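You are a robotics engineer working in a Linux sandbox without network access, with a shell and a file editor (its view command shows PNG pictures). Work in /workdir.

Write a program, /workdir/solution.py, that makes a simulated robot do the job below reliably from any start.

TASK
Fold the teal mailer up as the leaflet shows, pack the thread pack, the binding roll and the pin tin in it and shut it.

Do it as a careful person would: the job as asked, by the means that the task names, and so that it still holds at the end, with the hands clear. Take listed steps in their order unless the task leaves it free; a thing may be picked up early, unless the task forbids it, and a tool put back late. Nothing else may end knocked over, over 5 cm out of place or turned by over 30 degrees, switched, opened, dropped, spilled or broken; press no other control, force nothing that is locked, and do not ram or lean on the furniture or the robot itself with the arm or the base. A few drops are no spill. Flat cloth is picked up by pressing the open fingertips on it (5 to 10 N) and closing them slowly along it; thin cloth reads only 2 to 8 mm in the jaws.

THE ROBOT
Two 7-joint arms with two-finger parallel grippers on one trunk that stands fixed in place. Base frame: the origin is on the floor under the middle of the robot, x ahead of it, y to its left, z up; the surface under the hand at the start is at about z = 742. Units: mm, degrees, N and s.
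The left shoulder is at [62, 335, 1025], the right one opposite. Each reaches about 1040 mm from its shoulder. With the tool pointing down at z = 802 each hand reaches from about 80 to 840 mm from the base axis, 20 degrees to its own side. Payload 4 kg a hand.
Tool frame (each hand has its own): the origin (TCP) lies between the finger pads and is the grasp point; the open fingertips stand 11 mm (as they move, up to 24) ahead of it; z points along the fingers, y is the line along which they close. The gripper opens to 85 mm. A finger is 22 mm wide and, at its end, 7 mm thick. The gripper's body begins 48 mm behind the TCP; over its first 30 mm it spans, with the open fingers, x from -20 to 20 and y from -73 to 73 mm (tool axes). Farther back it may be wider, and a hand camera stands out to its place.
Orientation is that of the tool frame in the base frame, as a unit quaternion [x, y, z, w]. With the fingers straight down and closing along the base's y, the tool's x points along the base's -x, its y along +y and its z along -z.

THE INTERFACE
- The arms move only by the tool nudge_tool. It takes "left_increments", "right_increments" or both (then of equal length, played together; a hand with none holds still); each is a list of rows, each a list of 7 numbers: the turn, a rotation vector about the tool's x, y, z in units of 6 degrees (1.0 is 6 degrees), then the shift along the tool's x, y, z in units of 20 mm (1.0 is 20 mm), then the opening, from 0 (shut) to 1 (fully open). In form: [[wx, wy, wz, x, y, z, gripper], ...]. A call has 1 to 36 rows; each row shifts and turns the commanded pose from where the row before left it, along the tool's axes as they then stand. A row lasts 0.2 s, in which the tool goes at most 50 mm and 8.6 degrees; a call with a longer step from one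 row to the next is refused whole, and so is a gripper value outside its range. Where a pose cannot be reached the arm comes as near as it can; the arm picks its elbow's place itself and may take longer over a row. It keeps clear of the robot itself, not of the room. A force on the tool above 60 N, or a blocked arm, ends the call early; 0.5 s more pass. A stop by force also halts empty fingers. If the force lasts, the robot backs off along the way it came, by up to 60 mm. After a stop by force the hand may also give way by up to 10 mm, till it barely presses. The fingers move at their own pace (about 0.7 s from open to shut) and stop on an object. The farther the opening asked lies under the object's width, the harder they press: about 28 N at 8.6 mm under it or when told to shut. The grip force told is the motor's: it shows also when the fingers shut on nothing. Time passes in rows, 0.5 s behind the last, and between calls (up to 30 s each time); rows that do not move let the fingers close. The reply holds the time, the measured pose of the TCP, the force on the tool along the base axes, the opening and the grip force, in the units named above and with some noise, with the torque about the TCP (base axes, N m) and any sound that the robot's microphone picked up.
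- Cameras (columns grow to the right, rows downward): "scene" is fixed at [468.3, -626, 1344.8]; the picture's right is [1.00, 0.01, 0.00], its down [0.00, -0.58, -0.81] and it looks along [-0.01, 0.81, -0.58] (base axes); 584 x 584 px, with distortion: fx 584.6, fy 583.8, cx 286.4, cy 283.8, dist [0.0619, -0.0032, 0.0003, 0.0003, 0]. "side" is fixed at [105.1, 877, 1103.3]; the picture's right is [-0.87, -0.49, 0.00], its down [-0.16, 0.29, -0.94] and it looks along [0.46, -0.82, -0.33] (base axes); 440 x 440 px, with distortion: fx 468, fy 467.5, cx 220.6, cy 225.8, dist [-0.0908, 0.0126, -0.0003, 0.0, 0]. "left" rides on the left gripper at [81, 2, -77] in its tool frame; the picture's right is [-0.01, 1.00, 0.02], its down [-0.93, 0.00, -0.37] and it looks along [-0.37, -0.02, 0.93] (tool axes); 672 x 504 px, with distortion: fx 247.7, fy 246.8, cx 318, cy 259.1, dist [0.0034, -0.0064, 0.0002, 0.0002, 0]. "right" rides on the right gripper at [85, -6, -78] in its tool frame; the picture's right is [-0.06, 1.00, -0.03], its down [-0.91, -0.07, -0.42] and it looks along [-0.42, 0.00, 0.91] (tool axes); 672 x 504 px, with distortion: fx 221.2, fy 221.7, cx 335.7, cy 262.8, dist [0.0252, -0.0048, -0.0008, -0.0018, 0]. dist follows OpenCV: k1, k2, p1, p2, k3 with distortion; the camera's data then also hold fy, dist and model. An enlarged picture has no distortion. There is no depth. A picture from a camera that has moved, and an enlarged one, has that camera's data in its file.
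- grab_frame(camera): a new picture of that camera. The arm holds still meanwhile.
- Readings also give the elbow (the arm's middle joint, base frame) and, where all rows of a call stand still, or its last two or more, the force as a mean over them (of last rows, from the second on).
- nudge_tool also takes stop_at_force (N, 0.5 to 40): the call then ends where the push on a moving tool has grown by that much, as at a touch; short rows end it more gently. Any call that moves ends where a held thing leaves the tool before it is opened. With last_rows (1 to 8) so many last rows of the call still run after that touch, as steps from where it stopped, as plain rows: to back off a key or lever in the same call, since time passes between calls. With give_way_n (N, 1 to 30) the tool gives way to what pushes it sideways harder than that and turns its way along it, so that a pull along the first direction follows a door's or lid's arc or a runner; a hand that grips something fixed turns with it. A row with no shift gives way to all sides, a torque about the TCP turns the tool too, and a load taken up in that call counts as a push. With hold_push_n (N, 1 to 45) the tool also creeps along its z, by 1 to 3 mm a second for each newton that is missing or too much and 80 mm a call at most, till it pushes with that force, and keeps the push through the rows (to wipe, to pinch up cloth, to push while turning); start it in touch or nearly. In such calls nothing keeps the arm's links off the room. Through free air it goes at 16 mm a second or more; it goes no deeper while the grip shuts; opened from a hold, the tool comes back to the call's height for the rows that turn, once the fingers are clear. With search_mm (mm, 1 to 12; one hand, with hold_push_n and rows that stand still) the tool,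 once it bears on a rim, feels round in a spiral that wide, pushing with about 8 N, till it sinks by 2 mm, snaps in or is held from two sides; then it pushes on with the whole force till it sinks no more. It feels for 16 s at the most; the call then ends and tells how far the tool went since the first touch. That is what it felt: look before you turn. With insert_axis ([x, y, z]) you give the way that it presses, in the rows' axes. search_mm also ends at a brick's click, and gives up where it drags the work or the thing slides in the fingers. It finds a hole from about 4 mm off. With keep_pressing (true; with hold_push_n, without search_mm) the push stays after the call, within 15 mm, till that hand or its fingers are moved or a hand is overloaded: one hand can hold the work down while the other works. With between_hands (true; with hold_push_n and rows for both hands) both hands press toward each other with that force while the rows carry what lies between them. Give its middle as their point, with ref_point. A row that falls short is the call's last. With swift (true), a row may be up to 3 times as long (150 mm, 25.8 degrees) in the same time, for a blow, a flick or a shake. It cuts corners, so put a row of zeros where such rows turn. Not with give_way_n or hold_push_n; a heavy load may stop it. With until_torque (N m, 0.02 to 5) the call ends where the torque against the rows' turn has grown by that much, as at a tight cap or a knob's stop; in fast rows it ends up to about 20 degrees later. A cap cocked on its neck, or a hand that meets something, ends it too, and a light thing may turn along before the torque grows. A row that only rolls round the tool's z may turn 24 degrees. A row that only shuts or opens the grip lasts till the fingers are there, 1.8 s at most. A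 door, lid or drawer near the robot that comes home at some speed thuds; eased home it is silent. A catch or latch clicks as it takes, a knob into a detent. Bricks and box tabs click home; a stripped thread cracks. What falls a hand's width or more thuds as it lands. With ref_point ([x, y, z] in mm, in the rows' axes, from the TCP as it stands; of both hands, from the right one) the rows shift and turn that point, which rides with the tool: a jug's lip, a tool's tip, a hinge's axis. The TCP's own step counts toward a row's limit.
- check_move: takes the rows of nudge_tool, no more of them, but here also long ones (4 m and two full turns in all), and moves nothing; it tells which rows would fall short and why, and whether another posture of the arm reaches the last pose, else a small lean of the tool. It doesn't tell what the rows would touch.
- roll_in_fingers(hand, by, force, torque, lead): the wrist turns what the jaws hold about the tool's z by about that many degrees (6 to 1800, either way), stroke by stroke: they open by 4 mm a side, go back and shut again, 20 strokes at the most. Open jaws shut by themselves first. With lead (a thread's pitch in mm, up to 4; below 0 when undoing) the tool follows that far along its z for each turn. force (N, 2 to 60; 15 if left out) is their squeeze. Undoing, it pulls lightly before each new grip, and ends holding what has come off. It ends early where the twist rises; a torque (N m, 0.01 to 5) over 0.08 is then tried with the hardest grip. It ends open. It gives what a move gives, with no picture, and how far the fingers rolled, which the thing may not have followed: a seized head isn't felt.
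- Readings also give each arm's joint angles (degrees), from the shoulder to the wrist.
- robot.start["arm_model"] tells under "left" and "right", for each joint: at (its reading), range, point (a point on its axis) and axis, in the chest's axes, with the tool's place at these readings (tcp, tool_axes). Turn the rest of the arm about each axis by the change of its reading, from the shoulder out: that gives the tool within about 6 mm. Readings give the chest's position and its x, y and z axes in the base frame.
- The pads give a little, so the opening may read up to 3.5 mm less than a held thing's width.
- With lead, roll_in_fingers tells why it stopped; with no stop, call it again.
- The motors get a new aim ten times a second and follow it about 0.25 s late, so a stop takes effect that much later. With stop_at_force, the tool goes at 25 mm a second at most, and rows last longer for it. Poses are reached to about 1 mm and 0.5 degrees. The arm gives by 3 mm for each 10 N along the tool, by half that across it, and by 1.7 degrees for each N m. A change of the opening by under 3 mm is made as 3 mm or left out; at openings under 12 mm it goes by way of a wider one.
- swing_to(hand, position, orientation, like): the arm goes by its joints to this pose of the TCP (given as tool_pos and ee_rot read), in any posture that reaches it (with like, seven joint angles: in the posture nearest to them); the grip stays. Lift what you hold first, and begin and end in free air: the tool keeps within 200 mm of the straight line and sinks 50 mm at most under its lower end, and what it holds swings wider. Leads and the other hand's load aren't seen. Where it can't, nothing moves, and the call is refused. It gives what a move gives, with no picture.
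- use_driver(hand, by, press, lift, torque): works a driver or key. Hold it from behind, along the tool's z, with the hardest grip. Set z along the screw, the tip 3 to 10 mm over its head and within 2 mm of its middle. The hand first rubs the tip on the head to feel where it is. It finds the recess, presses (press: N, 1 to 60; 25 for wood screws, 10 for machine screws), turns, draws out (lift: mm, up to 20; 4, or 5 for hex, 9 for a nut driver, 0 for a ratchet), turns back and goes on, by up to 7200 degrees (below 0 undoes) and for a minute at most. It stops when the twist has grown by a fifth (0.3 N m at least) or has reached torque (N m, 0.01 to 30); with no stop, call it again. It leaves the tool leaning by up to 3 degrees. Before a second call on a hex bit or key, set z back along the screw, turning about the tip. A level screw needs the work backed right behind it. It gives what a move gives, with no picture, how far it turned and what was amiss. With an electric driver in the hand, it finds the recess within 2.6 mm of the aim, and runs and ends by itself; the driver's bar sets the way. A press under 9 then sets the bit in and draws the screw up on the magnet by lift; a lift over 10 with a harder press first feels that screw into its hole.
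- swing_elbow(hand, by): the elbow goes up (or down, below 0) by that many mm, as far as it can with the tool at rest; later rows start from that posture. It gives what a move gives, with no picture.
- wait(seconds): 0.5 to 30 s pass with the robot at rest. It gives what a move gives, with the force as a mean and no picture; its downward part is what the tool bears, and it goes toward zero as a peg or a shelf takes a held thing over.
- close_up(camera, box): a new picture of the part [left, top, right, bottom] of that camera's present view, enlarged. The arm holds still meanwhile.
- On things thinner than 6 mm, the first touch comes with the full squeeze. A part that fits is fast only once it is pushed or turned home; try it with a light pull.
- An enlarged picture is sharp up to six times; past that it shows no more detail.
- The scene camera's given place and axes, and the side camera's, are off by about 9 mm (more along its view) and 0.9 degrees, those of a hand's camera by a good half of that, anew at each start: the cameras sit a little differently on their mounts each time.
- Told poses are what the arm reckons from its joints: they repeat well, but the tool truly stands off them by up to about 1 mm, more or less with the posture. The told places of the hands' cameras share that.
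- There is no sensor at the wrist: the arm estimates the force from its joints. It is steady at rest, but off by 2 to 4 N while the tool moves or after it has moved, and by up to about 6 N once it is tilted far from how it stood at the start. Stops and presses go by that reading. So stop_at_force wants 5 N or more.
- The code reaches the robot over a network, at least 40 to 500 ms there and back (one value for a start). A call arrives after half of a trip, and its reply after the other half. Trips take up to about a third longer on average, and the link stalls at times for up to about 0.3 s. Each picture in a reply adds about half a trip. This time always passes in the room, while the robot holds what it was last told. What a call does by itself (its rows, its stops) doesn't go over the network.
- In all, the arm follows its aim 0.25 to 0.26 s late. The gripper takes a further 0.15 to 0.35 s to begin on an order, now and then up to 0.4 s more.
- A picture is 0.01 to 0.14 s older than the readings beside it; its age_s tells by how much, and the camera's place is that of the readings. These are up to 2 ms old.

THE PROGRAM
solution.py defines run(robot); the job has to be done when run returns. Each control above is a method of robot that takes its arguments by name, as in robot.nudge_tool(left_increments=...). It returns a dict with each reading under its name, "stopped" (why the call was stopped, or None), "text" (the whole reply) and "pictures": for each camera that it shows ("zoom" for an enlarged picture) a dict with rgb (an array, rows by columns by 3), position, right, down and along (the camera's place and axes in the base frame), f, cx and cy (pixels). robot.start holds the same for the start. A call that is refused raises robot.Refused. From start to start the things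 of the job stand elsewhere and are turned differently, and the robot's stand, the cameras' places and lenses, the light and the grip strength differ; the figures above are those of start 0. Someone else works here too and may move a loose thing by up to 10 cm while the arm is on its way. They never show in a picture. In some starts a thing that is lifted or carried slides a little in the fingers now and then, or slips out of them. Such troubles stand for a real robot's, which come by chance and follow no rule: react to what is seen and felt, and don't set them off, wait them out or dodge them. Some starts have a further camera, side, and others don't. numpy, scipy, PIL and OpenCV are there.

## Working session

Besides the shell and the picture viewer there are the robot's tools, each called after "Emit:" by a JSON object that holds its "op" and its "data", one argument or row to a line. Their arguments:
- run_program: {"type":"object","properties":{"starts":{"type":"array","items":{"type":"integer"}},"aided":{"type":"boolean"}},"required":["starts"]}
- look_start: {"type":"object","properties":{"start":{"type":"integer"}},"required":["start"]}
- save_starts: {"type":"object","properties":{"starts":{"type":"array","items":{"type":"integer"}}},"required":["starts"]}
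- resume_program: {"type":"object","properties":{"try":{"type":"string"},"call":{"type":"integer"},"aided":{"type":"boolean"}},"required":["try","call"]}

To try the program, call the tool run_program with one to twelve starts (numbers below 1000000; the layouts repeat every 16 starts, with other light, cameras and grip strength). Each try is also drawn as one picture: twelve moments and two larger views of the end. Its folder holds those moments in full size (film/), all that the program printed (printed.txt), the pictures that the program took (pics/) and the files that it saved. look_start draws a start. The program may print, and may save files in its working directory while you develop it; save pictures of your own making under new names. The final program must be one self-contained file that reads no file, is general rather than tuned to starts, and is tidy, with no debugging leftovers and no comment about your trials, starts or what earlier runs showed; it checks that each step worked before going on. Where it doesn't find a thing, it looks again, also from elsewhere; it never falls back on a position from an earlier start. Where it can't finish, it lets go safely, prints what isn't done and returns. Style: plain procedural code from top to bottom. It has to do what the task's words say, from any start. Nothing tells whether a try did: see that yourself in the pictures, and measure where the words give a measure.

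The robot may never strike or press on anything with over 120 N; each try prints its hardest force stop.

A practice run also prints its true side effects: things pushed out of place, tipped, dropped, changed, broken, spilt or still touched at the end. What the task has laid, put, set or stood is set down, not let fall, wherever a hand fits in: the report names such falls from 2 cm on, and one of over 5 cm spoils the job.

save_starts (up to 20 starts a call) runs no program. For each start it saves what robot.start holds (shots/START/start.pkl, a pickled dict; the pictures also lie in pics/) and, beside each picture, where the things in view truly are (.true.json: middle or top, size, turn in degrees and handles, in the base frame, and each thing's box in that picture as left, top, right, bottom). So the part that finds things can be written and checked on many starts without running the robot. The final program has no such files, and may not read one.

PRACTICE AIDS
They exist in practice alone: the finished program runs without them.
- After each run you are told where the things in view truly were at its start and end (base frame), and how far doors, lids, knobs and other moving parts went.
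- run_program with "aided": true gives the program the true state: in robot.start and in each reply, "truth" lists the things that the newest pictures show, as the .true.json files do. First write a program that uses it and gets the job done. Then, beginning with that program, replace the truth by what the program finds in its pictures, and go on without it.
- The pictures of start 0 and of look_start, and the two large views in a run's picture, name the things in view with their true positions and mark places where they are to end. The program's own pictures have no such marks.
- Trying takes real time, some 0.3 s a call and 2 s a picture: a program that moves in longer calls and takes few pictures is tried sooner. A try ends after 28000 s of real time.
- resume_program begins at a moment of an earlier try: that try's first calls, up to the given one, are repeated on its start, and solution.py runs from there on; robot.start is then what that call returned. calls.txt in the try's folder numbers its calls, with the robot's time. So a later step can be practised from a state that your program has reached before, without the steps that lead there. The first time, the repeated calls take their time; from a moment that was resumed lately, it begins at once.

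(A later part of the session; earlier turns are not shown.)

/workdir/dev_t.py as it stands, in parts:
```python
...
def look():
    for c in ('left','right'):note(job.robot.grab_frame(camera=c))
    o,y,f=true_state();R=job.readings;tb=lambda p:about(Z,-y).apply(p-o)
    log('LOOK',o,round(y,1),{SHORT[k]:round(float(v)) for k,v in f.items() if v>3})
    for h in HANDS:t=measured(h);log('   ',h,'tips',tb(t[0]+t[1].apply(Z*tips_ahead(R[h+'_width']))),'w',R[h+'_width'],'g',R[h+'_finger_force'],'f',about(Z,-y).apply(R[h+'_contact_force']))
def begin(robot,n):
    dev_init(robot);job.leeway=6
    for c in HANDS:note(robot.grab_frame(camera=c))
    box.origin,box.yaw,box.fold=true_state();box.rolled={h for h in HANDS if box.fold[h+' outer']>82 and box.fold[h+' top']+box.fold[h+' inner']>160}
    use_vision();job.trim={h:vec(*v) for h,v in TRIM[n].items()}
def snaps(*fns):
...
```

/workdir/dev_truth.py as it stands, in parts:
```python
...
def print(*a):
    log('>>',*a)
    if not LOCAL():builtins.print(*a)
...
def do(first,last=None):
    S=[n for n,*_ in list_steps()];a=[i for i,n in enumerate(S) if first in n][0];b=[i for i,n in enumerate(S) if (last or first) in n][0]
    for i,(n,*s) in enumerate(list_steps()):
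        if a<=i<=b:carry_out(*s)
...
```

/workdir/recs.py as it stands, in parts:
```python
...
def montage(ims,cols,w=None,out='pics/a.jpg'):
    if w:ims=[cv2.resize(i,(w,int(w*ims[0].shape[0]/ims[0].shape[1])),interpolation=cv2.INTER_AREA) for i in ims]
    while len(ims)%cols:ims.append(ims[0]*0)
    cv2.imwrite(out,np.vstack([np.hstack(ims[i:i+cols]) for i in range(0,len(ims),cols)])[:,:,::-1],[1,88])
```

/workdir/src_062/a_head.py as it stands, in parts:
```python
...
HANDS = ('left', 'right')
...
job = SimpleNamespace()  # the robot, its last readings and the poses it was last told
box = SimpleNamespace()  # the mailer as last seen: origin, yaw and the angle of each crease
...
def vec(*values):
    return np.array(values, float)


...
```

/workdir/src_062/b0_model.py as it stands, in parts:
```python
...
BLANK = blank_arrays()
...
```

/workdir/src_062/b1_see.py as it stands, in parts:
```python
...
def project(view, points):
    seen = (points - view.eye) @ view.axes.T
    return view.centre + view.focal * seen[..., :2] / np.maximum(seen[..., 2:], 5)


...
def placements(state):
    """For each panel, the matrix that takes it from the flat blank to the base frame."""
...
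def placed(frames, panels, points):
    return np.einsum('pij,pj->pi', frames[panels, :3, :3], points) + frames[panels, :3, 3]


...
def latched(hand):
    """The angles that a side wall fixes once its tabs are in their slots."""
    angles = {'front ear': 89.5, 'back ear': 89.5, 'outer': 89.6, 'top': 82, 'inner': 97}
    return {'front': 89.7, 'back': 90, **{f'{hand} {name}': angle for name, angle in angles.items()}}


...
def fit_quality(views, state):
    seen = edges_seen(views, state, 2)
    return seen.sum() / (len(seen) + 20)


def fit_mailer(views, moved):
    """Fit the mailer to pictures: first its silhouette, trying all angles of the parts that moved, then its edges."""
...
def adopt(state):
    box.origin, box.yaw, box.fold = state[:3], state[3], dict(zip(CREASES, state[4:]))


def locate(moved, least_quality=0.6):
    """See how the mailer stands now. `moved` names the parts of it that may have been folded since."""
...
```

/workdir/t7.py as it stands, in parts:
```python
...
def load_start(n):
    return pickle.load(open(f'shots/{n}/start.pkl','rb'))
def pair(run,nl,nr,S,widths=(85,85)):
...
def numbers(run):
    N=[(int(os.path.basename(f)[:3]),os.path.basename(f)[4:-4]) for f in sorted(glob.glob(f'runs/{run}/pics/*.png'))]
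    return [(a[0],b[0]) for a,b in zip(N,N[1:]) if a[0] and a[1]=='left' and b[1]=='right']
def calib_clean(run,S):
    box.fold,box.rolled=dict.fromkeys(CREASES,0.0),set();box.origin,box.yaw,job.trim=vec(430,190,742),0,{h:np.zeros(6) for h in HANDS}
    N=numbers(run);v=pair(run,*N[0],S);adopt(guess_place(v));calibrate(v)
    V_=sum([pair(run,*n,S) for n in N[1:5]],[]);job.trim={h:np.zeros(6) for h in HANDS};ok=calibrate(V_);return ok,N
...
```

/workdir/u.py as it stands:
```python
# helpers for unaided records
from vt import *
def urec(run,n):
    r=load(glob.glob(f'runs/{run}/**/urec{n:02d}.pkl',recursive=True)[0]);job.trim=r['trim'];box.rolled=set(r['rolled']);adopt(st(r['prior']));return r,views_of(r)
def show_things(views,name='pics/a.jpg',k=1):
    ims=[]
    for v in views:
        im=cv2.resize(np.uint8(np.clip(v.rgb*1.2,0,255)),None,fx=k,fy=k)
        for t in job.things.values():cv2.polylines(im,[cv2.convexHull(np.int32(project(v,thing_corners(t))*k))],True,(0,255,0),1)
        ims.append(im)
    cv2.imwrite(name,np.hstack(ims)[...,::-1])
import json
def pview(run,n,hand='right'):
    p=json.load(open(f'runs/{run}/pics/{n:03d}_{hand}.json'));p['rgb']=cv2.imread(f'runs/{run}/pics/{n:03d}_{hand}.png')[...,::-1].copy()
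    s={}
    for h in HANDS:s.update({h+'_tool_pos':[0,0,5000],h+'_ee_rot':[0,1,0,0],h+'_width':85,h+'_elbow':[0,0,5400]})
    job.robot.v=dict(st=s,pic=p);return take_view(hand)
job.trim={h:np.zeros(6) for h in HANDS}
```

```bash
cd /workdir && cat src/b1_see.py
```

```text
# ---------------------------------------------------------------- pictures

def hand_spheres(hand):
    """Spheres (x, y, z, radius) that cover a hand and its forearm."""
    tcp, turn, _ = measured(hand)
    half, tip = job.readings[hand + '_width'] / 2, tips_ahead(job.readings[hand + '_width'])
    finger = [(7, half + 4, tip - 4, 9), (7, half + 8, tip - 36, 12), (9, half + 14, tip - 52, 18), (8, 52, -72, 22)]
    link = [(9, half + 8, tip - 44, 14), (9, 14, -76, 14)]
    chains = [vec(*chain) * (x, y, 1, 1) for chain in (finger, link) for x in (1, -1) for y in (1, -1)]
    chains += [vec((0, 0, -104, 46), (0, 0, -WRIST, 62))]
    camera = (70, 0, -105, 45)
    spheres = np.vstack([np.linspace(a, b, 6) for chain in chains for a, b in zip(chain, chain[1:])] + [camera])
    spheres[:, :3] = tcp + turn.apply(spheres[:, :3])
    return np.vstack([spheres, np.linspace(spheres[-2], (*job.readings[hand + '_elbow'], 70), 8)])


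def take_view(hand):
    """An undistorted picture from a hand's camera, with what is teal in it and what the arms may hide."""
    picture = note(job.robot.grab_frame(camera=hand))['pictures'][hand]
    focal, centre = vec(picture['f'], picture.get('fy', picture['f'])), vec(picture['cx'], picture['cy'])
    lens = np.vstack([np.c_[np.diag(focal), centre], Z])
    rows, columns = picture['rgb'].shape[:2]
    distortion = vec(*picture.get('dist', [0] * 5))
    maps = cv2.initUndistortRectifyMap(lens, distortion, None, lens, (columns, rows), cv2.CV_32F)
    rgb = cv2.remap(np.float32(picture['rgb']), *maps, cv2.INTER_LINEAR, borderMode=cv2.BORDER_REPLICATE)
    rgb = cv2.GaussianBlur(rgb, (0, 0), 0.6)
    view = SimpleNamespace(hand=hand, rgb=rgb, focal=focal, centre=centre, size=vec(columns, rows),
                           told=(vec(*picture['position']), vec(picture['right'], picture['down'], picture['along'])))
    aim(view, job.trim[hand])
    view.red = rgb @ np.float32([1, -0.2, -0.2])
    view.teal = rgb @ np.float32([-1, 0.5, 0.5]) / (rgb @ np.float32([1, 0.5, 0.5]) + 14)
    spheres = np.vstack([hand_spheres(each) for each in HANDS])
    view.spheres = spheres[np.linalg.norm(spheres[:, :3] - view.eye, axis=1) > spheres[:, 3] + 5]
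    grid = np.mgrid[:columns:COARSE, :rows:COARSE].T
    hidden = behind_arms(view, view.eye + 900 * rays(view, grid.reshape(-1, 2))).reshape(grid.shape[:2])
    view.gain = np.where(view.teal[::COARSE, ::COARSE] > TEAL, 1, np.where(hidden, 0, -0.7)).astype(np.float32)
    return view


def aim(view, trim):
    """Correct the told place of a camera by a shift and a turn along its own axes."""
    eye, axes = view.told
    view.eye, view.axes = eye + trim[:3] @ axes, about(trim[3:], 1).as_matrix() @ axes


def project(view, points):
    seen = (points - view.eye) @ view.axes.T
    return view.centre + view.focal * seen[..., :2] / np.maximum(seen[..., 2:], 5)


def rays(view, pixels):
    return unit(np.c_[(pixels - view.centre) / view.focal, np.ones(len(pixels))] @ view.axes)


def behind_arms(view, points):
    sights, centres = points - view.eye, view.spheres[:, :3] - view.eye
    along = np.clip(unit(sights) @ centres.T, 0, np.linalg.norm(sights, axis=1)[:, None])
    gaps = np.sum(centres ** 2, axis=1) - 2 * along * (unit(sights) @ centres.T) + along ** 2
    return (gaps < view.spheres[:, 3] ** 2).any(axis=1)


def profiles(image, pixels, normals, offsets):
    """The image's values along a short line through each of the pixels."""
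    spots = np.float32(pixels[:, None] + normals[:, None] * offsets[:, None])
    return cv2.remap(image, spots, None, cv2.INTER_LINEAR) if len(pixels) else np.zeros((0, len(offsets)))


# ---------------------------------------------------------------- finding the mailer

def placements(state):
    """For each panel, the matrix that takes it from the flat blank to the base frame."""
    frames = np.tile(np.eye(4), (len(PANELS), 1, 1))
    frames[:, :3, :3] = about(BLANK.axes, state[3:, None]).as_matrix()
    frames[:, :3, 3] = BLANK.pivots - np.einsum('pij,pj->pi', frames[:, :3, :3], BLANK.pivots)
    frames[0, :3, 3] = state[:3] + HALF * Z
    for panel, parent in enumerate(BLANK.parents, 1):
        frames[panel] = frames[parent] @ frames[panel]
    return frames


def placed(frames, panels, points):
    return np.einsum('pij,pj->pi', frames[panels, :3, :3], points) + frames[panels, :3, 3]


def first_panel(frames, eye, points, own=-1):
    """How far along the line of sight to each point the nearest panel but its own lies, as a share of the way."""
    nearest = np.full(len(points), np.inf)
    for panel, (frame, sides) in enumerate(zip(frames, BLANK.hulls)):
        start, sights = (eye - frame[:3, 3]) @ frame[:3, :3], (points - eye) @ frame[:3, :3]
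        share = -start[2] / (sights[:, 2] + 1e-9)
        inside = ((start[:2] + share[:, None] * sights[:, :2]) @ sides[:, :2].T + sides[:, 2] < 0).all(axis=1)
        nearest = np.where(inside & (share > 0) & (own != panel), np.minimum(nearest, share), nearest)
    return nearest


def overlap(views, state):
    """How well the mailer's silhouette covers what is teal, and nothing else."""
    rim, total = placed(placements(state), BLANK.panels, BLANK.rim), 0
    for view in views:
        drawn = np.zeros(view.gain.shape, np.uint8)
        for outline in np.split(np.int32(project(view, rim) * 16 / COARSE), BLANK.splits):
            cv2.fillPoly(drawn, [outline], 1, shift=4)
        total += cv2.mean(view.gain, drawn)[0] * cv2.countNonZero(drawn) * np.sum((view.eye - box.origin) ** 2)
    return total


def visible_edges(view, state):
    """The points of the panels' rims at which teal should end in a view, with their pixels and outward directions.

    Teal ends where the room shows beside a panel, and on either side of the brown face of a cut rim.
    """
    frames = placements(state)
    panels, rim, outward, is_cut = (np.r_[each, each]
                                    for each in (BLANK.panels, BLANK.rim, BLANK.outward, BLANK.is_cut))
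    is_near = np.arange(len(rim)) < len(BLANK.rim)
    sights = np.einsum('pji,pj->pi', frames[panels, :3, :3], view.eye - placed(frames, panels, rim))
    is_brown = is_cut & (np.sum(unit(sights) * outward, axis=1) > 0.3)
    face = (np.sign(sights[:, 2]) * np.where(is_near, 1, -1))[:, None] * Z
    flat = rim + HALF * face
    points = placed(frames, panels, flat)
    pixels = project(view, points)
    beyond, onward = (project(view, placed(frames, panels, flat + step)) - pixels
                      for step in (outward - face * is_brown[:, None], np.cross(Z, outward)))
    normals = unit(onward[:, ::-1] * (1, -1))
    normals *= np.sign(np.sum(normals * beyond, axis=1))[:, None]
    shown = (is_near | is_brown) & (np.abs(pixels - view.size / 2) < view.size / 2 - 14).all(axis=1)
    shown[shown] = ~behind_arms(view, points[shown])
    shown[shown] = first_panel(frames, view.eye, (points + 1.5 * unit(view.eye - points))[shown], panels[shown]) > 1
    room_within, room_beyond = (np.isinf(first_panel(frames, view.eye, view.eye + rays(view, spots[shown])))
                                for spots in (pixels - 2.5 * normals, pixels + 2.5 * normals))
    shown[shown] = ~room_within & (room_beyond | is_brown[shown])
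    return SimpleNamespace(panels=panels[shown], flat=flat[shown], pixels=pixels[shown], normals=normals[shown])


def edge_strengths(view, edges, reach):
    """How sharply teal ends across each edge, in steps of half a pixel to either side."""
    offsets = np.arange(-reach - 2, reach + 2.1, 0.5)
    red, teal = (profiles(image, edges.pixels, edges.normals, offsets) for image in (view.red, view.teal))
    inside, outside = teal[:, :-8], np.minimum(teal[:, 6:-2], teal[:, 8:])
    fading = np.clip((inside - outside - 0.04) / 0.14, 0, 1) * (inside > TEAL)
    return offsets[4:-4], fading, np.maximum(red[:, 5:-3] - red[:, 3:-5], 0) * fading


def matched_edges(view, state, reach):
    """The visible edges, each moved to where teal really ends near it."""
    edges = visible_edges(view, state)
    offsets, fading, strengths = edge_strengths(view, edges, reach)
    best = np.argmax(strengths * (1 - 0.6 * (offsets / reach) ** 2), axis=1)
    peaks = strengths ** 2 * (np.abs(offsets - offsets[best, None]) < 1.6) + 1e-9
    edges.misses = peaks @ offsets / peaks.sum(axis=1)
    edges.pixels = edges.pixels + edges.misses[:, None] * edges.normals
    edges.weights = fading[np.arange(len(best)), best]
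    return edges


def refine(views, state, leeway, reaches, trim_leeway=(0,) * 6):
    """Fit the mailer's edges to the pictures. `leeway` tells how far each number is likely to be off."""
    start = np.r_[state, job.trim['left'], job.trim['right']]
    scales = np.r_[leeway, trim_leeway, trim_leeway]
    steps = np.diag(scales)[scales > 0]

    def apply(change):
        state, job.trim['left'], job.trim['right'] = np.split(start + change @ steps, [-12, -6])
        for view in views:
            aim(view, job.trim[view.hand])
        return state

    def misses(change):
        frames = placements(apply(change))
        return np.concatenate([change] + [
            edges.weights * np.sum((project(view, placed(frames, edges.panels, edges.flat)) - edges.pixels)
                                   * edges.normals, axis=1) for view, edges in zip(views, matches)])

    change = np.zeros(len(steps))
    for reach in reaches:
        matches = [matched_edges(view, apply(change), reach) for view in views]
        now = misses(change)
        slopes = np.array([misses(change + 0.01 * step) - now for step in np.eye(len(change))]).T / 0.01
        move_by = np.zeros(len(change))
        for _ in range(8):
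            trust = 1 / (1 + ((now + slopes @ move_by) / (0.25 * reach)) ** 2)
            trust[:len(change)] = 1
            move_by = -np.linalg.solve(slopes.T * trust @ slopes, slopes.T @ (trust * now))
        change += move_by
    return apply(change)


def varied(state, changes):
    state = state.copy()
    for name, value in changes.items():
        state[STATE.index(name)] = value
    return state


def latched(hand):
    """The angles that a side wall fixes once its tabs are in their slots."""
    angles = {'front ear': 89.5, 'back ear': 89.5, 'outer': 89.6, 'top': 82, 'inner': 97}
    return {'front': 89.7, 'back': 90, **{f'{hand} {name}': angle for name, angle in angles.items()}}


def likely_folds(part):
    """The ways in which a part of the mailer may have come to rest."""
    if part.endswith('side'):
        names = [part.replace('side', panel) for panel in ('outer', 'top', 'inner')]
        return [dict(zip(names, (outer, *roll))) for outer in range(0, 71, 10)
                for roll in ((0, 0), (15, 15), (25, 40), (40, 70))] + [latched(part.split()[0])]
    return [{part: angle} for angle in range(0, 112 if part.endswith(('ear', 'wing')) else 94, 3)]


def climb(views, state, strides):
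    """Shift and turn the mailer for as long as its silhouette fits better."""
    best = overlap(views, state)
    for stride in strides:
        for _ in range(12):
            options = [state + sign * stride * step for step in np.eye(len(state))[[0, 1, 3]] * [[1], [1], [0.4]]
                       for sign in (1, -1)]
            scores = [overlap(views, option) for option in options]
            if max(scores) <= best:
                break
            best, state = max(scores), options[np.argmax(scores)]
    return state


def edges_seen(views, state, reach):
    """For each point of an edge that should show, how clearly it does."""
    return np.concatenate([edge_strengths(view, visible_edges(view, state), reach)[1].max(axis=1) for view in views])


def edge_evidence(views, state):
    return np.sum(edges_seen(views, state, 0.5) - 0.25)


def fit_quality(views, state):
    seen = edges_seen(views, state, 2)
    return seen.sum() / (len(seen) + 20)


def fit_mailer(views, moved):
    """Fit the mailer to pictures: first its silhouette, trying all angles of the parts that moved, then its edges."""
    def best_fold(part, score):
        return max((varied(state, folds) for folds in [{}, *likely_folds(part)]), key=partial(score, views))

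    def refined(reaches):
        fixed = {name: angle for hand in box.rolled for name, angle in latched(hand).items()}
        loose = {name: 8 for part in moved for name in likely_folds(part)[0]}
        leeway = varied(np.r_[6, 6, 0, 3, [1.5] * len(CREASES)], {**loose, **dict.fromkeys(fixed, 0)})
        return refine(views, varied(state, fixed), leeway, reaches)

    sides = {hand for hand in HANDS if hand + ' side' in moved}
    box.rolled -= sides
    state = box_state()
    for strides in ((24, 8), (8, 3)):
        for part in moved:
            state = best_fold(part, overlap)
        state = climb(views, state, strides)
    state = refined((10, 6, 4, 3))
    box.rolled |= {hand for hand in sides if state[STATE.index(hand + ' outer')] > 78}  # else it would spring back
    for part in moved:
        if not part.endswith('side'):
            state = best_fold(part, edge_evidence)
    return refined((4, 3, 3))


def box_state():
    return np.r_[box.origin, box.yaw, [box.fold[name] for name in CREASES]]


def adopt(state):
    box.origin, box.yaw, box.fold = state[:3], state[3], dict(zip(CREASES, state[4:]))


def locate(moved, least_quality=0.6):
    """See how the mailer stands now. `moved` names the parts of it that may have been folded since."""
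    views, rolled = [take_view(hand) for hand in HANDS], set(box.rolled)
    state = fit_mailer(views, moved)
    if fit_quality(views, state) < least_quality:
        box.rolled = rolled
        raise Trouble('the mailer is not to be seen as it should be')
    adopt(state)


def check_place(*moved):
    """With a hand on the mailer, which hides some of it, locate it once more and make sure that it has stayed."""
    before = box.origin
    locate(moved, least_quality=0.42)
    if np.linalg.norm(box.origin - before) > 25:
        raise Trouble('the mailer has been moved')


def guess_place(views):
    """Where, far and wide, the mailer's silhouette fits best."""
    guesses = [box_state() + np.r_[x, y, 0, yaw, np.zeros(len(CREASES))]
               for x in range(-150, 151, 60) for y in range(-180, 181, 60) for yaw in (-45, -15, 15, 45)]
    return climb(views, max(guesses, key=partial(overlap, views)), (24, 8, 3))


def find_mailer(moved):
    """Locate the mailer with both hands free. If it is not as expected, search for it from farther off."""
    clear_hands()
    for away, height in ((260, 300), (310, 230), (190, 260)):
        with suppress(Trouble):
            locate(moved)
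            return clear_hands()
        travel(**{hand: [lookout(hand, away, height)] for hand in HANDS})
        adopt(guess_place([take_view(hand) for hand in HANDS]))
        moved = ['back', 'front', 'lid', 'tuck', 'left side', 'right side', 'left wing', 'right wing', *moved[-2:]]
    locate(moved)
    clear_hands()


def find_blank():
    """Find the flat blank and the height of the table."""
    for y in (190, 60, 300, -80):
        box.origin, box.yaw, job.trim = vec(430, y, 742), 0, {hand: np.zeros(6) for hand in HANDS}
        take_posture()
        clear_hands()
        views = [take_view(hand) for hand in HANDS]
        adopt(guess_place(views))
        if calibrate(views):
            return
    raise Trouble('the flat mailer is not to be seen')


def calibrate(views):
    """Fit the flat blank and the trim of the hands' cameras together. Tells whether they fit."""
    leeway = np.r_[20, 20, 20, 5, np.zeros(len(CREASES))]
    adopt(refine(views, box_state(), leeway, (24, 16, 10, 6, 4, 3, 3), TRIM_LEEWAY))
    return fit_quality(views, box_state()) > 0.6
```

```bash
cd /workdir && ls runs/062_start2004 runs/062_start2004/pics | tail -50 | tr '\n' ' '; sed -n '425,475p' runs/062_start2004/calls.txt | cut -c1-260; cat runs/062_start2004/printed.txt
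```

```text
468_right.json 468_right.png 472_left.json 472_left.png 473_right.json 473_right.png 485_left.json 485_left.png 486_right.json 486_right.png 490_left.json 490_left.png 491_right.json 491_right.png 502_left.json 502_left.png 503_right.json 503_right.png 507_left.json 507_left.png 508_right.json 508_right.png 523_left.json 523_left.png 524_right.json 524_right.png 528_left.json 528_left.png 529_right.json 529_right.png 544_left.json 544_left.png 545_right.json 545_right.png 549_left.json 549_left.png 550_right.json 550_right.png 565_left.json 565_left.png 566_right.json 566_right.png 570_left.json 570_left.png 571_right.json 571_right.png 585_left.json 585_left.png 586_right.json 586_right.png 425 688.6 s grab_frame
426 692.6 s swing_elbow
427 694.4 s nudge_tool
428 697.1 s nudge_tool
429 703.7 s nudge_tool
430 705.5 s nudge_tool
431 706.6 s nudge_tool
432 710.0 s nudge_tool
433 712.7 s nudge_tool
434 715.0 s swing_elbow
435 716.5 s nudge_tool
436 716.6 s grab_frame
437 717.0 s grab_frame
438 718.7 s nudge_tool
439 722.9 s nudge_tool
440 723.6 s nudge_tool
441 723.7 s grab_frame
442 723.9 s grab_frame
443 727.8 s nudge_tool
444 732.8 s nudge_tool
445 734.8 s nudge_tool
446 735.7 s nudge_tool
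447 738.0 s nudge_tool
448 740.6 s nudge_tool
449 742.9 s nudge_tool
450 743.7 s nudge_tool
451 745.0 s swing_elbow
452 745.0 s grab_frame
453 745.4 s grab_frame
454 747.2 s nudge_tool
455 751.4 s nudge_tool
456 752.1 s nudge_tool
457 752.2 s grab_frame
458 752.5 s grab_frame
459 756.5 s swing_elbow
460 760.1 s nudge_tool
461 761.6 s nudge_tool
462 763.3 s nudge_tool
463 764.9 s nudge_tool
464 766.0 s nudge_tool
465 767.2 s nudge_tool
466 768.7 s nudge_tool
467 775.4 s swing_to
468 780.2 s swing_to
469 782.5 s nudge_tool
470 783.7 s swing_elbow
471 785.7 s swing_elbow
472 785.8 s grab_frame
473 786.1 s grab_frame
474 787.9 s nudge_tool
475 792.0 s nudge_tool
Trying again: stopped in row 16 (right hand): the arm was blocked (upper arm on something outside); the commanded pose is now the measured one
Trying again: stopped in row 16 (right hand): the arm was blocked (upper arm on something outside); the commanded pose is now the measured one
Trying again: stopped in row 16 (right hand): the arm was blocked (upper arm on something outside); the commanded pose is now the measured one
Trying again: stopped in row 16 (right hand): the arm was blocked (upper arm on something outside); the commanded pose is now the measured one
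Stopped: it did not hold after 5 tries. Not done: shut the lid, press the lid home.
```

```bash
cd /workdir && cat > dev_u.py <<'E'
def t(robot):
    begin(robot,2004);look();snaps('shut_lid','lift_off')
    global TRIES
    TRIES=1
    do('shut the lid','press the lid')
E
./mk 't(robot)' dev_t.py dev_u.py
```

```text
(no output)
```

```bash
cd /workdir && tail -12 solution.py && ls runs | tail -4
```

```text
            rep(f[:12])
    globals().update(move=m1)
def t(robot):
    begin(robot,2004);look();snaps('shut_lid','lift_off')
    global TRIES
    TRIES=1
    do('shut the lid','press the lid')
def run(robot):
    job.robot=robot
    try:
        t(robot)
    except Exception:log(traceback.format_exc())
062_start2015
064_start2012
065_start2012
066_start2012
```

Emit:
{"op": "resume_program", "data": {
  "try": "062_start2004",
  "call": 437,
  "aided": true
}}

```text
start 2004: the program ran to its end; ended at 760 s after 38 calls; force stops 0; side effects: none; picture: runs/067_start2004/film.png
truly, at the start (base frame, mm): teal mailer middle [395.0, 230.0, 749.0], turned -90.0 degrees; thread pack middle [518.0, -163.0, 765.0], turned 132.0 degrees; teal mailer inside top [399.0, 230.0, 751.0], turned -90.0 degrees; binding roll middle [540.0, -265.0, 766.0], turned 70.0 degrees; pin tin middle [510.0, -61.0, 761.0], turned -174.0 degrees; teal mailer left lid wing middle [570.0, 340.0, 749.0], turned to 0.0 degrees (shut 90.0, open 0.0); order tray middle [530.0, -163.0, 754.0], turned -166.0 degrees; teal mailer left back ear middle [481.0, 352.0, 749.0], turned to 0.0 degrees (shut 90.0, open 0.0); teal mailer lid middle [570.0, 232.0, 749.0], turned to -0.0 degrees (shut 90.0, open 0.0); teal mailer back wall middle [483.0, 231.0, 749.0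], turned to -0.0 degrees (shut 90.0, open 0.0); teal mailer tuck flap middle [653.0, 232.0, 749.0], turned to -0.0 degrees (shut 90.0, open 0.0); teal mailer left outer wall middle [394.0, 358.0, 749.0], turned to -0.0 degrees (shut 90.0, open 0.0); teal mailer left wall top middle [394.0, 391.0, 749.0], turned to 0.0 degrees (shut 90.0, open 0.0); teal mailer left inner wall middle [393.0, 424.0, 749.0], turned to 0.0 degrees (shut 90.0, open 0.0); teal mailer right inner wall middle [396.0, 37.0, 749.0], turned to 0.0 degrees (shut 90.0, open 0.0); teal mailer right lid wing middle [572.0, 123.0, 749.0], turned to 0.0 degrees (shut 90.0, open 0.0)
truly, at the end (base frame, mm): teal mailer middle [438.0, 225.0, 749.0], turned -79.0 degrees; thread pack middle [435.0, 282.0, 764.0], turned -168.0 degrees; teal mailer inside top [442.0, 226.0, 751.0], turned -79.0 degrees; binding roll middle [430.0, 226.0, 765.0], turned 63.0 degrees; pin tin middle [453.0, 172.0, 760.0], turned -169.0 degrees; teal mailer left wall top middle [420.0, 318.0, 809.0], turned to 81.2 degrees (shut 90.0, open 0.0); teal mailer right wall top middle [457.0, 132.0, 809.0], turned to 82.3 degrees (shut 90.0, open 0.0); teal mailer right front ear middle [425.0, 125.0, 778.0], turned to 89.5 degrees (shut 90.0, open 0.0); teal mailer left outer wall middle [419.0, 322.0, 779.0], turned to 89.6 degrees (shut 90.0, open 0.0); teal mailer left back ear middle [451.0, 325.0, 777.0], turned to 89.5 degrees (shut 90.0, open 0.0); teal mailer right outer wall middle [458.0, 128.0, 779.0], turned to 89.6 degrees (shut 90.0, open 0.0); teal mailer left inner wall middle [420.0, 315.0, 780.0], turned to 98.0 degrees (shut 90.0, open 0.0); teal mailer left lid wing middle [421.0, 309.0, 784.0], turned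 to 92.2 degrees (shut 90.0, open 0.0); teal mailer right inner wall middle [457.0, 135.0, 780.0], turned to 96.9 degrees (shut 90.0, open 0.0); teal mailer right lid wing middle [456.0, 141.0, 784.0], turned to 92.2 degrees (shut 90.0, open 0.0); teal mailer left front ear middle [387.0, 312.0, 778.0], turned to 89.5 degrees (shut 90.0, open 0.0)
truly, parts that move: teal mailer left lid wing turns from 90 (shut) to 0 (open) degrees: 0 at the start, 0 to 171 on the way, 92.2 at the end; teal mailer left back ear turns from 90 (shut) to 0 (open) degrees: 0 at the start, -6.8 to 167.5 on the way, 89.5 at the end; teal mailer lid turns from 90 (shut) to 0 (open) degrees: -0 at the start, -2.4 to 91.2 on the way, 91.2 at the end; teal mailer back wall turns from 90 (shut) to 0 (open) degrees: -0 at the start, -0.2 to 141.8 on the way, 91.1 at the end; teal mailer tuck flap turns from 90 (shut) to 0 (open) degrees: -0 at the start, -0.6 to 109.7 on the way, 88.4 at the end; teal mailer left outer wall turns from 90 (shut) to 0 (open) degrees: -0 at the start, -0 to 90.4 on the way, 89.6 at the end; teal mailer left wall top turns from 90 (shut) to 0 (open) degrees: 0 at the start, 0 to 98.1 on the way, 81.2 at the end; teal mailer left inner wall turns from 90 (shut) to 0 (open) degrees: 0 at the start, 0 to 108.1 on the way, 98 at the end
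```

```bash
cd /workdir && ./pk 0; cat t7.py; cat recs.py; ls runs/067_start2004/pics | tr '\n' ' '
```

```text
LOOK [440. 224. 748.] 11.0 {'F': 90, 'B': 91, 'lfe': 90, 'lbe': 90, 'lo': 90, 'lt': 81, 'li': 98, 'lw': 92, 'rfe': 90, 'ro': 90, 'rt': 82, 'ri': 97, 'rw': 92}
    left tips [ 24.4 220.  162.7] w 85.3 g 0.1 f [ 1.2 -2.8 -0.7]
    right tips [ -61.3 -214.3  162.4] w 85.3 g 0.0 f [ 2.2 -1.2 -1.8]
== shut_lid 0 call 6
travel t722 l[80,11,35] f[-1,-0,1] w85 | F=90 B=91 lid=23 lfe=90 lbe=90 lo=90 lt=81 li=98 lw=92 rfe=90 rbe=90 ro=90 rt=82 ri=97 rw=92 x=440 y=224 yaw=11
back_the_box t723 l[68,10,36] f[-1,-1,-0] w85 | x=438
  see1 q0.63 lid=3(-20) rbe=90
shut_lid t734 r[-28,-14,84] f[-2,0,0] w54 | lid=66 tuck=110 x=441
shut_lid t736 r[-33,-13,74] f[1,-0,3] w59 | lid=85 tuck=94 x=438
  see2 q0.92 lid=84 tuck=96
== press_lid 0 call 26
press_on t750 r[-42,-0,63] f[1,-1,2] w0 | lid=89 tuck=90
press_on t752 r[-41,0,60] f[2,-1,6] w0 | lid=91 tuck=88
press_on t753 r[-41,0,59] f[1,-2,9] w0 |
  see3 q0.89
from u import *
import pickle
# rebuild views of a clean run, with hand poses taken from the cameras' places
def mounts(run):
    M={}
    for h in HANDS:
        p=json.load(open(f'runs/{run}/pics/000_{h}.json'));M[h]=p
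    return M
def load_start(n):
    return pickle.load(open(f'shots/{n}/start.pkl','rb'))
def pair(run,nl,nr,S,widths=(85,85)):
    s={};P={}
    for h,n,w in zip(HANDS,(nl,nr),widths):
        p=json.load(open(f'runs/{run}/pics/{n:03d}_{h}.json'));p['rgb']=cv2.imread(f'runs/{run}/pics/{n:03d}_{h}.png')[...,::-1].copy();P[h]=p
        q=S['pictures'][h];R0=Rotation.from_quat(S[h+'_ee_rot']).as_matrix();A0=vec(q['right'],q['down'],q['along']);A=vec(p['right'],p['down'],p['along'])
        R=A.T@A0@R0;tcp=vec(*p['position'])-R@R0.T@(vec(*q['position'])-S[h+'_tool_pos'])
        s.update({h+'_tool_pos':tcp,h+'_ee_rot':Rotation.from_matrix(R).as_quat(),h+'_width':w,h+'_elbow':[300,SIDE[h]*600,1200]})
    out=[]
    for h in HANDS:job.robot.v=dict(st=s,pic=P[h]);out.append(take_view(h))
    return out
def numbers(run):
    N=[(int(os.path.basename(f)[:3]),os.path.basename(f)[4:-4]) for f in sorted(glob.glob(f'runs/{run}/pics/*.png'))]
    return [(a[0],b[0]) for a,b in zip(N,N[1:]) if a[0] and a[1]=='left' and b[1]=='right']
def calib_clean(run,S):
    box.fold,box.rolled=dict.fromkeys(CREASES,0.0),set();box.origin,box.yaw,job.trim=vec(430,190,742),0,{h:np.zeros(6) for h in HANDS}
    N=numbers(run);v=pair(run,*N[0],S);adopt(guess_place(v));calibrate(v)
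    V_=sum([pair(run,*n,S) for n in N[1:5]],[]);job.trim={h:np.zeros(6) for h in HANDS};ok=calibrate(V_);return ok,N
if __name__=='__main__':
    run='055_start1024';S=load_start(1024);ok,N=calib_clean(run,S);print(ok,now()[:4],{h:job.trim[h].round(3).tolist() for h in HANDS});print(N);print(CREASES)
import pickle,glob,cv2,numpy as np
def load(f):
    r=pickle.load(open(f,'rb'))
    for v in r['views']:v['pic']['rgb']=cv2.imdecode(v['pic']['png'],1)
    return r
def files(run):return sorted(glob.glob(f'runs/{run}/rec*.pkl'),key=lambda f:int(f.split('rec')[1][:-4]))
def montage(ims,cols,w=None,out='pics/a.jpg'):
    if w:ims=[cv2.resize(i,(w,int(w*ims[0].shape[0]/ims[0].shape[1])),interpolation=cv2.INTER_AREA) for i in ims]
    while len(ims)%cols:ims.append(ims[0]*0)
    cv2.imwrite(out,np.vstack([np.hstack(ims[i:i+cols]) for i in range(0,len(ims),cols)])[:,:,::-1],[1,88])
487_right.json 487_right.png 489_left.json 489_left.png 490_right.json 490_right.png 491_left.json 491_left.png 492_right.json 492_right.png 495_left.json 495_left.png 496_right.json 496_right.png 501_right.json 501_right.png 503_right.json 503_right.png 505_right.json 505_right.png 507_left.json 507_left.png 510_left.json 510_left.png 511_right.json 511_right.png 520_right.json 520_right.png 523_left.json 523_left.png 524_right.json 524_right.png 
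```

```bash
cd /workdir && cat > dev_u.py <<'E'
def t(robot):
    begin(robot,2004);locate(['lid','tuck']);snaps('shut_lid','lift_off')
    global TRIES
    TRIES=1
    do('shut the lid','press the lid')
E
./mk 't(robot)' dev_t.py dev_u.py
cat > t9.py <<'E'
from t7 import *
from recs import montage
run='062_start2004';S=load_start(2004);ok,N=calib_clean(run,S);print(box.origin,box.yaw,job.trim)
box.origin[:2]=440,224;box.yaw=11;box.rolled=set(HANDS)
for h in HANDS:box.fold.update(latched(h));box.fold[h+' wing']=92
for n,m in (((436,437),['lid','tuck']),((441,442),[]),((452,453),['lid','tuck'])):
    v=pair(run,*n,S);s=fit_mailer(v,m);adopt(s);print(n,fit_quality(v,s),s[:4],{k:round(box.fold[k],1) for k in('back','lid','tuck','left wing','right wing')})
montage([cv2.imread(f'runs/{run}/pics/{n}.png')[...,::-1] for n in('436_left','437_right','441_left','442_right','452_left','453_right')],2,672)
E
python3 t9.py
```

```text
[394.7 230.6 747. ] 0.3351660667111626 {'left': array([-2.6, -7.1,  0.7,  0.3,  0.6,  0.2]), 'right': array([-2. , -1.6, -0.2, -0.1,  0.3, -0.2])}Traceback (most recent call last):
  File "/workdir/t9.py", line 7, in <module>
    v=pair(run,*n,S);s=fit_mailer(v,m);adopt(s);print(n,fit_quality(v,s),s[:4],{k:round(box.fold[k],1) for k in('back','lid','tuck','left wing','right wing')})
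  File "/workdir/t7.py", line 14, in pair
    p=json.load(open(f'runs/{run}/pics/{n:03d}_{h}.json'));p['rgb']=cv2.imread(f'runs/{run}/pics/{n:03d}_{h}.png')[...,::-1].copy();P[h]=p
                ~~~~^^^^^^^^^^^^^^^^^^^^^^^^^^^^^^^^^^^^^
FileNotFoundError: [Errno 2] No such file or directory: 'runs/062_start2004/pics/436_left.json'
```

View /workdir/pics/a.jpg

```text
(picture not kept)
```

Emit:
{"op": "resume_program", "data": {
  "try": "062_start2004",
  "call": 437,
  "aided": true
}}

```text
start 2004: the program ran to its end; ended at 721 s after 6 calls; force stops 0; side effects: none; picture: runs/068_start2004/film.png
truly, at the start (base frame, mm): teal mailer middle [395.0, 230.0, 749.0], turned -90.0 degrees; thread pack middle [518.0, -163.0, 765.0], turned 132.0 degrees; teal mailer inside top [399.0, 230.0, 751.0], turned -90.0 degrees; binding roll middle [540.0, -265.0, 766.0], turned 70.0 degrees; pin tin middle [510.0, -61.0, 761.0], turned -174.0 degrees; teal mailer left lid wing middle [570.0, 340.0, 749.0], turned to 0.0 degrees (shut 90.0, open 0.0); order tray middle [530.0, -163.0, 754.0], turned -166.0 degrees; teal mailer left back ear middle [481.0, 352.0, 749.0], turned to 0.0 degrees (shut 90.0, open 0.0); teal mailer lid middle [570.0, 232.0, 749.0], turned to -0.0 degrees (shut 90.0, open 0.0); teal mailer back wall middle [483.0, 231.0, 749.0], turned to -0.0 degrees (shut 90.0, open 0.0); teal mailer tuck flap middle [653.0, 232.0, 749.0], turned to -0.0 degrees (shut 90.0, open 0.0); teal mailer left outer wall middle [394.0, 358.0, 749.0], turned to -0.0 degrees (shut 90.0, open 0.0); teal mailer left wall top middle [394.0, 391.0, 749.0], turned to 0.0 degrees (shut 90.0, open 0.0); teal mailer left inner wall middle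 [393.0, 424.0, 749.0], turned to 0.0 degrees (shut 90.0, open 0.0); teal mailer right inner wall middle [396.0, 37.0, 749.0], turned to 0.0 degrees (shut 90.0, open 0.0); teal mailer right lid wing middle [572.0, 123.0, 749.0], turned to 0.0 degrees (shut 90.0, open 0.0)
truly, at the end (base frame, mm): teal mailer middle [440.0, 224.0, 749.0], turned -79.0 degrees; thread pack middle [436.0, 279.0, 764.0], turned -169.0 degrees; teal mailer inside top [444.0, 224.0, 751.0], turned -79.0 degrees; binding roll middle [431.0, 225.0, 765.0], turned 62.0 degrees; pin tin middle [453.0, 172.0, 760.0], turned -170.0 degrees; teal mailer left lid wing middle [438.0, 311.0, 853.0], turned to 92.3 degrees (shut 90.0, open 0.0); teal mailer right lid wing middle [471.0, 142.0, 853.0], turned to 92.2 degrees (shut 90.0, open 0.0); teal mailer left wall top middle [422.0, 317.0, 809.0], turned to 81.2 degrees (shut 90.0, open 0.0); teal mailer right wall top middle [458.0, 130.0, 809.0], turned to 82.3 degrees (shut 90.0, open 0.0); teal mailer right front ear middle [426.0, 124.0, 777.0], turned to 89.5 degrees (shut 90.0, open 0.0); teal mailer left outer wall middle [421.0, 320.0, 779.0], turned to 89.6 degrees (shut 90.0, open 0.0); teal mailer left inner wall middle [422.0, 313.0, 780.0], turned to 98.0 degrees (shut 90.0, open 0.0); teal mailer right outer wall middle [459.0, 127.0, 779.0], turned to 89.6 degrees (shut 90.0, open 0.0); teal mailer right inner wall middle [458.0, 134.0, 780.0], turned to 96.9 degrees (shut 90.0, open 0.0); teal mailer left front ear middle [389.0, 311.0, 777.0], turned to 89.5 degrees (shut 90.0, open 0.0); teal mailer tuck flap middle [428.0, 221.0, 922.0], turned to 45.6 degrees (shut 90.0, open 0.0)
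truly, parts that move: teal mailer left lid wing turns from 90 (shut) to 0 (open) degrees: 0 at the start, 0 to 92.3 on the way, 92.3 at the end; teal mailer left back ear turns from 90 (shut) to 0 (open) degrees: 0 at the start, 0 to 0 on the way, 0 at the end; teal mailer lid turns from 90 (shut) to 0 (open) degrees: -0 at the start, -0 to -0 on the way, -0 at the end; teal mailer back wall turns from 90 (shut) to 0 (open) degrees: -0 at the start, -0 to -0 on the way, -0 at the end; teal mailer tuck flap turns from 90 (shut) to 0 (open) degrees: -0 at the start, -0 to 45.6 on the way, 45.6 at the end; teal mailer left outer wall turns from 90 (shut) to 0 (open) degrees: -0 at the start, -0 to 89.6 on the way, 89.6 at the end; teal mailer left wall top turns from 90 (shut) to 0 (open) degrees: 0 at the start, 0 to 81.2 on the way, 81.2 at the end; teal mailer left inner wall turns from 90 (shut) to 0 (open) degrees: 0 at the start, 0 to 98 on the way, 98 at the end
```

```bash
cd /workdir && tail -12 runs/068_start2004/log.txt | cut -c1-200; python3 - <<'E'
from t7 import *
N=numbers('062_start2004');print(N[-16:])
E
grep -c grab_frame runs/062_start2004/calls.txt; grep grab_frame runs/062_start2004/calls.txt | tail -26 | cut -d' ' -f1 | tr '\n' ' '
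```

```text
    t(robot)
    ~^^^^^^^
  File "solution.py", line 1637, in t
    begin(robot,2004);locate(['lid','tuck']);snaps('shut_lid','lift_off')
                      ~~~~~~^^^^^^^^^^^^^^^^
  File "solution.py", line 1584, in lo2
    try:lo(m,**kw)
        ~~^^^^^^^^
  File "solution.py", line 631, in locate
    raise Trouble('the mailer is not to be seen as it should be')
<run_path>.Trouble: the mailer is not to be seen as it should be

[(438, 439), (450, 451), (455, 456), (467, 468), (472, 473), (485, 486), (490, 491), (502, 503), (507, 508), (523, 524), (528, 529), (544, 545), (549, 550), (565, 566), (570, 571), (585, 586)]
127
419 420 424 425 436 437 441 442 452 453 457 458 472 473 477 478 492 493 497 498 512 513 517 518 532 533 
```

```bash
cd /workdir && head -5 runs/068_start2004/log.txt | cut -c1-200; cat > t9.py <<'E'
from t7 import *
from recs import montage
run='062_start2004';S=load_start(2004);ok,N=calib_clean(run,S)
box.origin[:2]=440,224;box.yaw=11;box.rolled=set(HANDS)
for h in HANDS:box.fold.update(latched(h));box.fold[h+' wing']=92
ims=[]
for n,m in (((467,468),['left wing']),((472,473),[]),((485,486),['lid','tuck']),((490,491),[]),((502,503),['lid','tuck'])):
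    v=pair(run,*n,S);s=fit_mailer(v,m);adopt(s);print(n,round(fit_quality(v,s),2),s[:4],{k:round(float(box.fold[k]),1) for k in('back','lid','tuck','left wing','right wing')})
    if n[0]>480:
      for w in v:
        im=np.uint8(w.rgb).copy()
        for p in project(w,placed(placements(s),BLANK.panels,BLANK.rim)):cv2.circle(im,tuple(np.int32(p)),0,(255,255,0),-1)
        ims.append(im[:330])
montage(ims,2,672)
E
python3 t9.py
```

```text
  see1 q0.29
Traceback (most recent call last):
  File "solution.py", line 1644, in run
    t(robot)
    ~^^^^^^^
(467, 468) 0.85 [440.1 222.6 747.   10.8] {'back': 90.0, 'lid': 2.1, 'tuck': 1.3, 'left wing': 91.2, 'right wing': 90.7}
(472, 473) 0.81 [440.8 223.  747.   10. ] {'back': 90.0, 'lid': 2.3, 'tuck': 0.8, 'left wing': 90.9, 'right wing': 92.1}
(485, 486) 0.79 [440.6 224.1 747.   11.2] {'back': 90.0, 'lid': 24.5, 'tuck': 44.7, 'left wing': 92.2, 'right wing': 92.5}
(490, 491) 0.77 [442.3 224.9 747.    9.9] {'back': 90.0, 'lid': 24.1, 'tuck': 46.4, 'left wing': 90.9, 'right wing': 92.6}
(502, 503) 0.83 [439.9 224.6 747.   11.7] {'back': 90.0, 'lid': 47.0, 'tuck': 57.4, 'left wing': 91.3, 'right wing': 92.8}
```

View /workdir/pics/a.jpg

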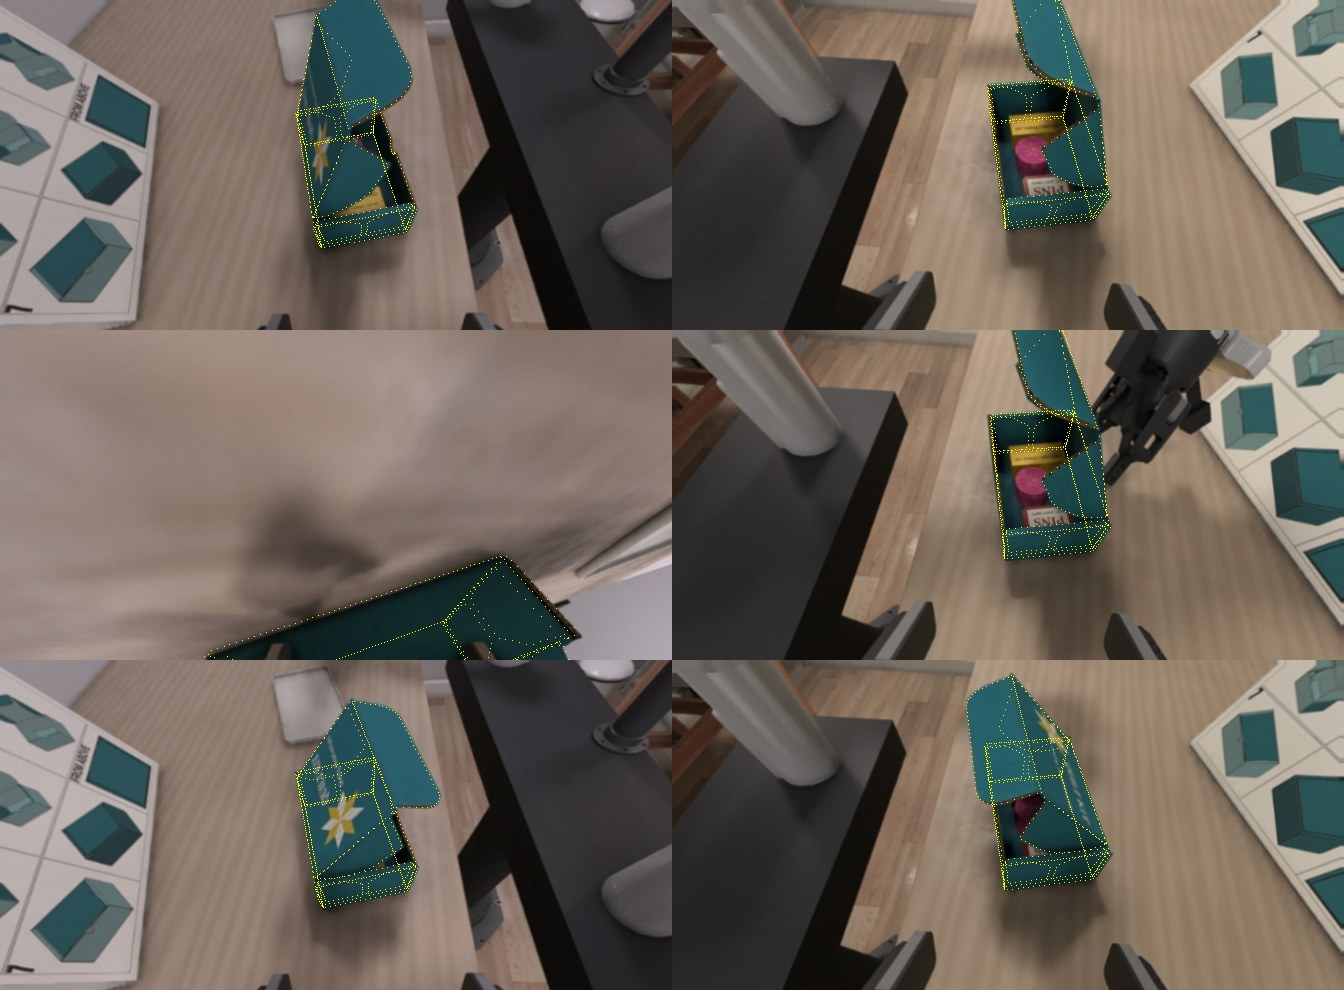

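```bash
cd /workdir && cat > dev_u.py <<'E'
def setbox(x,y,yaw,lid,tuck):
    box.origin=vec(x,y,747);box.yaw=yaw;box.rolled=set(HANDS)
    for h in HANDS:box.fold.update(latched(h));box.fold[h+' wing']=92
    box.fold.update(lid=lid,tuck=tuck)
def t(robot):
    begin(robot,2004);setbox(440.6,224.1,11.2,24.5,44.7);snaps('shut_lid','lift_off')
    global TRIES
    TRIES=1
    globals().update(check_place=lambda:setbox(442.3,224.9,9.9,24.1,46.4))
    do('shut the lid')
E
./mk 't(robot)' dev_t.py dev_u.py
```

```text
(no output)
```

Emit:
{"op": "resume_program", "data": {
  "try": "062_start2004",
  "call": 437,
  "aided": true
}}

```text
start 2004: the program ran to its end; ended at 746 s after 21 calls; force stops 0; side effects: none; picture: runs/069_start2004/film.png
truly, at the start (base frame, mm): teal mailer middle [395.0, 230.0, 749.0], turned -90.0 degrees; thread pack middle [518.0, -163.0, 765.0], turned 132.0 degrees; teal mailer inside top [399.0, 230.0, 751.0], turned -90.0 degrees; binding roll middle [540.0, -265.0, 766.0], turned 70.0 degrees; pin tin middle [510.0, -61.0, 761.0], turned -174.0 degrees; teal mailer left lid wing middle [570.0, 340.0, 749.0], turned to 0.0 degrees (shut 90.0, open 0.0); order tray middle [530.0, -163.0, 754.0], turned -166.0 degrees; teal mailer left back ear middle [481.0, 352.0, 749.0], turned to 0.0 degrees (shut 90.0, open 0.0); teal mailer lid middle [570.0, 232.0, 749.0], turned to -0.0 degrees (shut 90.0, open 0.0); teal mailer back wall middle [483.0, 231.0, 749.0], turned to -0.0 degrees (shut 90.0, open 0.0); teal mailer tuck flap middle [653.0, 232.0, 749.0], turned to -0.0 degrees (shut 90.0, open 0.0); teal mailer left outer wall middle [394.0, 358.0, 749.0], turned to -0.0 degrees (shut 90.0, open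 0.0); teal mailer left wall top middle [394.0, 391.0, 749.0], turned to 0.0 degrees (shut 90.0, open 0.0); teal mailer left inner wall middle [393.0, 424.0, 749.0], turned to 0.0 degrees (shut 90.0, open 0.0); teal mailer right inner wall middle [396.0, 37.0, 749.0], turned to 0.0 degrees (shut 90.0, open 0.0); teal mailer right lid wing middle [572.0, 123.0, 749.0], turned to 0.0 degrees (shut 90.0, open 0.0)
truly, at the end (base frame, mm): teal mailer middle [439.0, 224.0, 749.0], turned -78.0 degrees; binding roll middle [430.0, 225.0, 765.0], turned 63.0 degrees; pin tin middle [453.0, 172.0, 760.0], turned -169.0 degrees; teal mailer left wall top middle [419.0, 317.0, 809.0], turned to 81.2 degrees (shut 90.0, open 0.0); teal mailer right wall top middle [459.0, 131.0, 809.0], turned to 82.3 degrees (shut 90.0, open 0.0); teal mailer left outer wall middle [419.0, 320.0, 779.0], turned to 89.6 degrees (shut 90.0, open 0.0); teal mailer left lid wing middle [419.0, 308.0, 792.0], turned to 92.3 degrees (shut 90.0, open 0.0); teal mailer right lid wing middle [454.0, 139.0, 792.0], turned to 92.2 degrees (shut 90.0, open 0.0); teal mailer right outer wall middle [459.0, 128.0, 779.0], turned to 89.6 degrees (shut 90.0, open 0.0); teal mailer left inner wall middle [420.0, 313.0, 780.0], turned to 98.0 degrees (shut 90.0, open 0.0); teal mailer right inner wall middle [458.0, 135.0, 780.0], turned to 96.9 degrees (shut 90.0, open 0.0); teal mailer lid middle [439.0, 224.0, 813.0], turned to 83.6 degrees (shut 90.0, open 0.0); teal mailer tuck flap middle [384.0, 212.0, 792.0], turned to 95.5 degrees (shut 90.0, open 0.0); order tray middle [530.0, -162.0, 754.0], turned -166.0 degrees; teal mailer front wall middle [381.0, 212.0, 778.0], turned to 89.5 degrees (shut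 90.0, open 0.0); teal mailer back wall middle [496.0, 236.0, 779.0], turned to 91.2 degrees (shut 90.0, open 0.0)
truly, parts that move: teal mailer left lid wing turns from 90 (shut) to 0 (open) degrees: 0 at the start, 0 to 92.3 on the way, 92.3 at the end; teal mailer left back ear turns from 90 (shut) to 0 (open) degrees: 0 at the start, 0 to 0 on the way, 0 at the end; teal mailer lid turns from 90 (shut) to 0 (open) degrees: -0 at the start, -0 to 83.6 on the way, 83.6 at the end; teal mailer back wall turns from 90 (shut) to 0 (open) degrees: -0 at the start, -0 to 91.3 on the way, 91.2 at the end; teal mailer tuck flap turns from 90 (shut) to 0 (open) degrees: -0 at the start, -0 to 115.8 on the way, 95.5 at the end; teal mailer left outer wall turns from 90 (shut) to 0 (open) degrees: -0 at the start, -0 to 89.6 on the way, 89.6 at the end; teal mailer left wall top turns from 90 (shut) to 0 (open) degrees: 0 at the start, 0 to 81.2 on the way, 81.2 at the end; teal mailer left inner wall turns from 90 (shut) to 0 (open) degrees: 0 at the start, 0 to 98 on the way, 98 at the end
```

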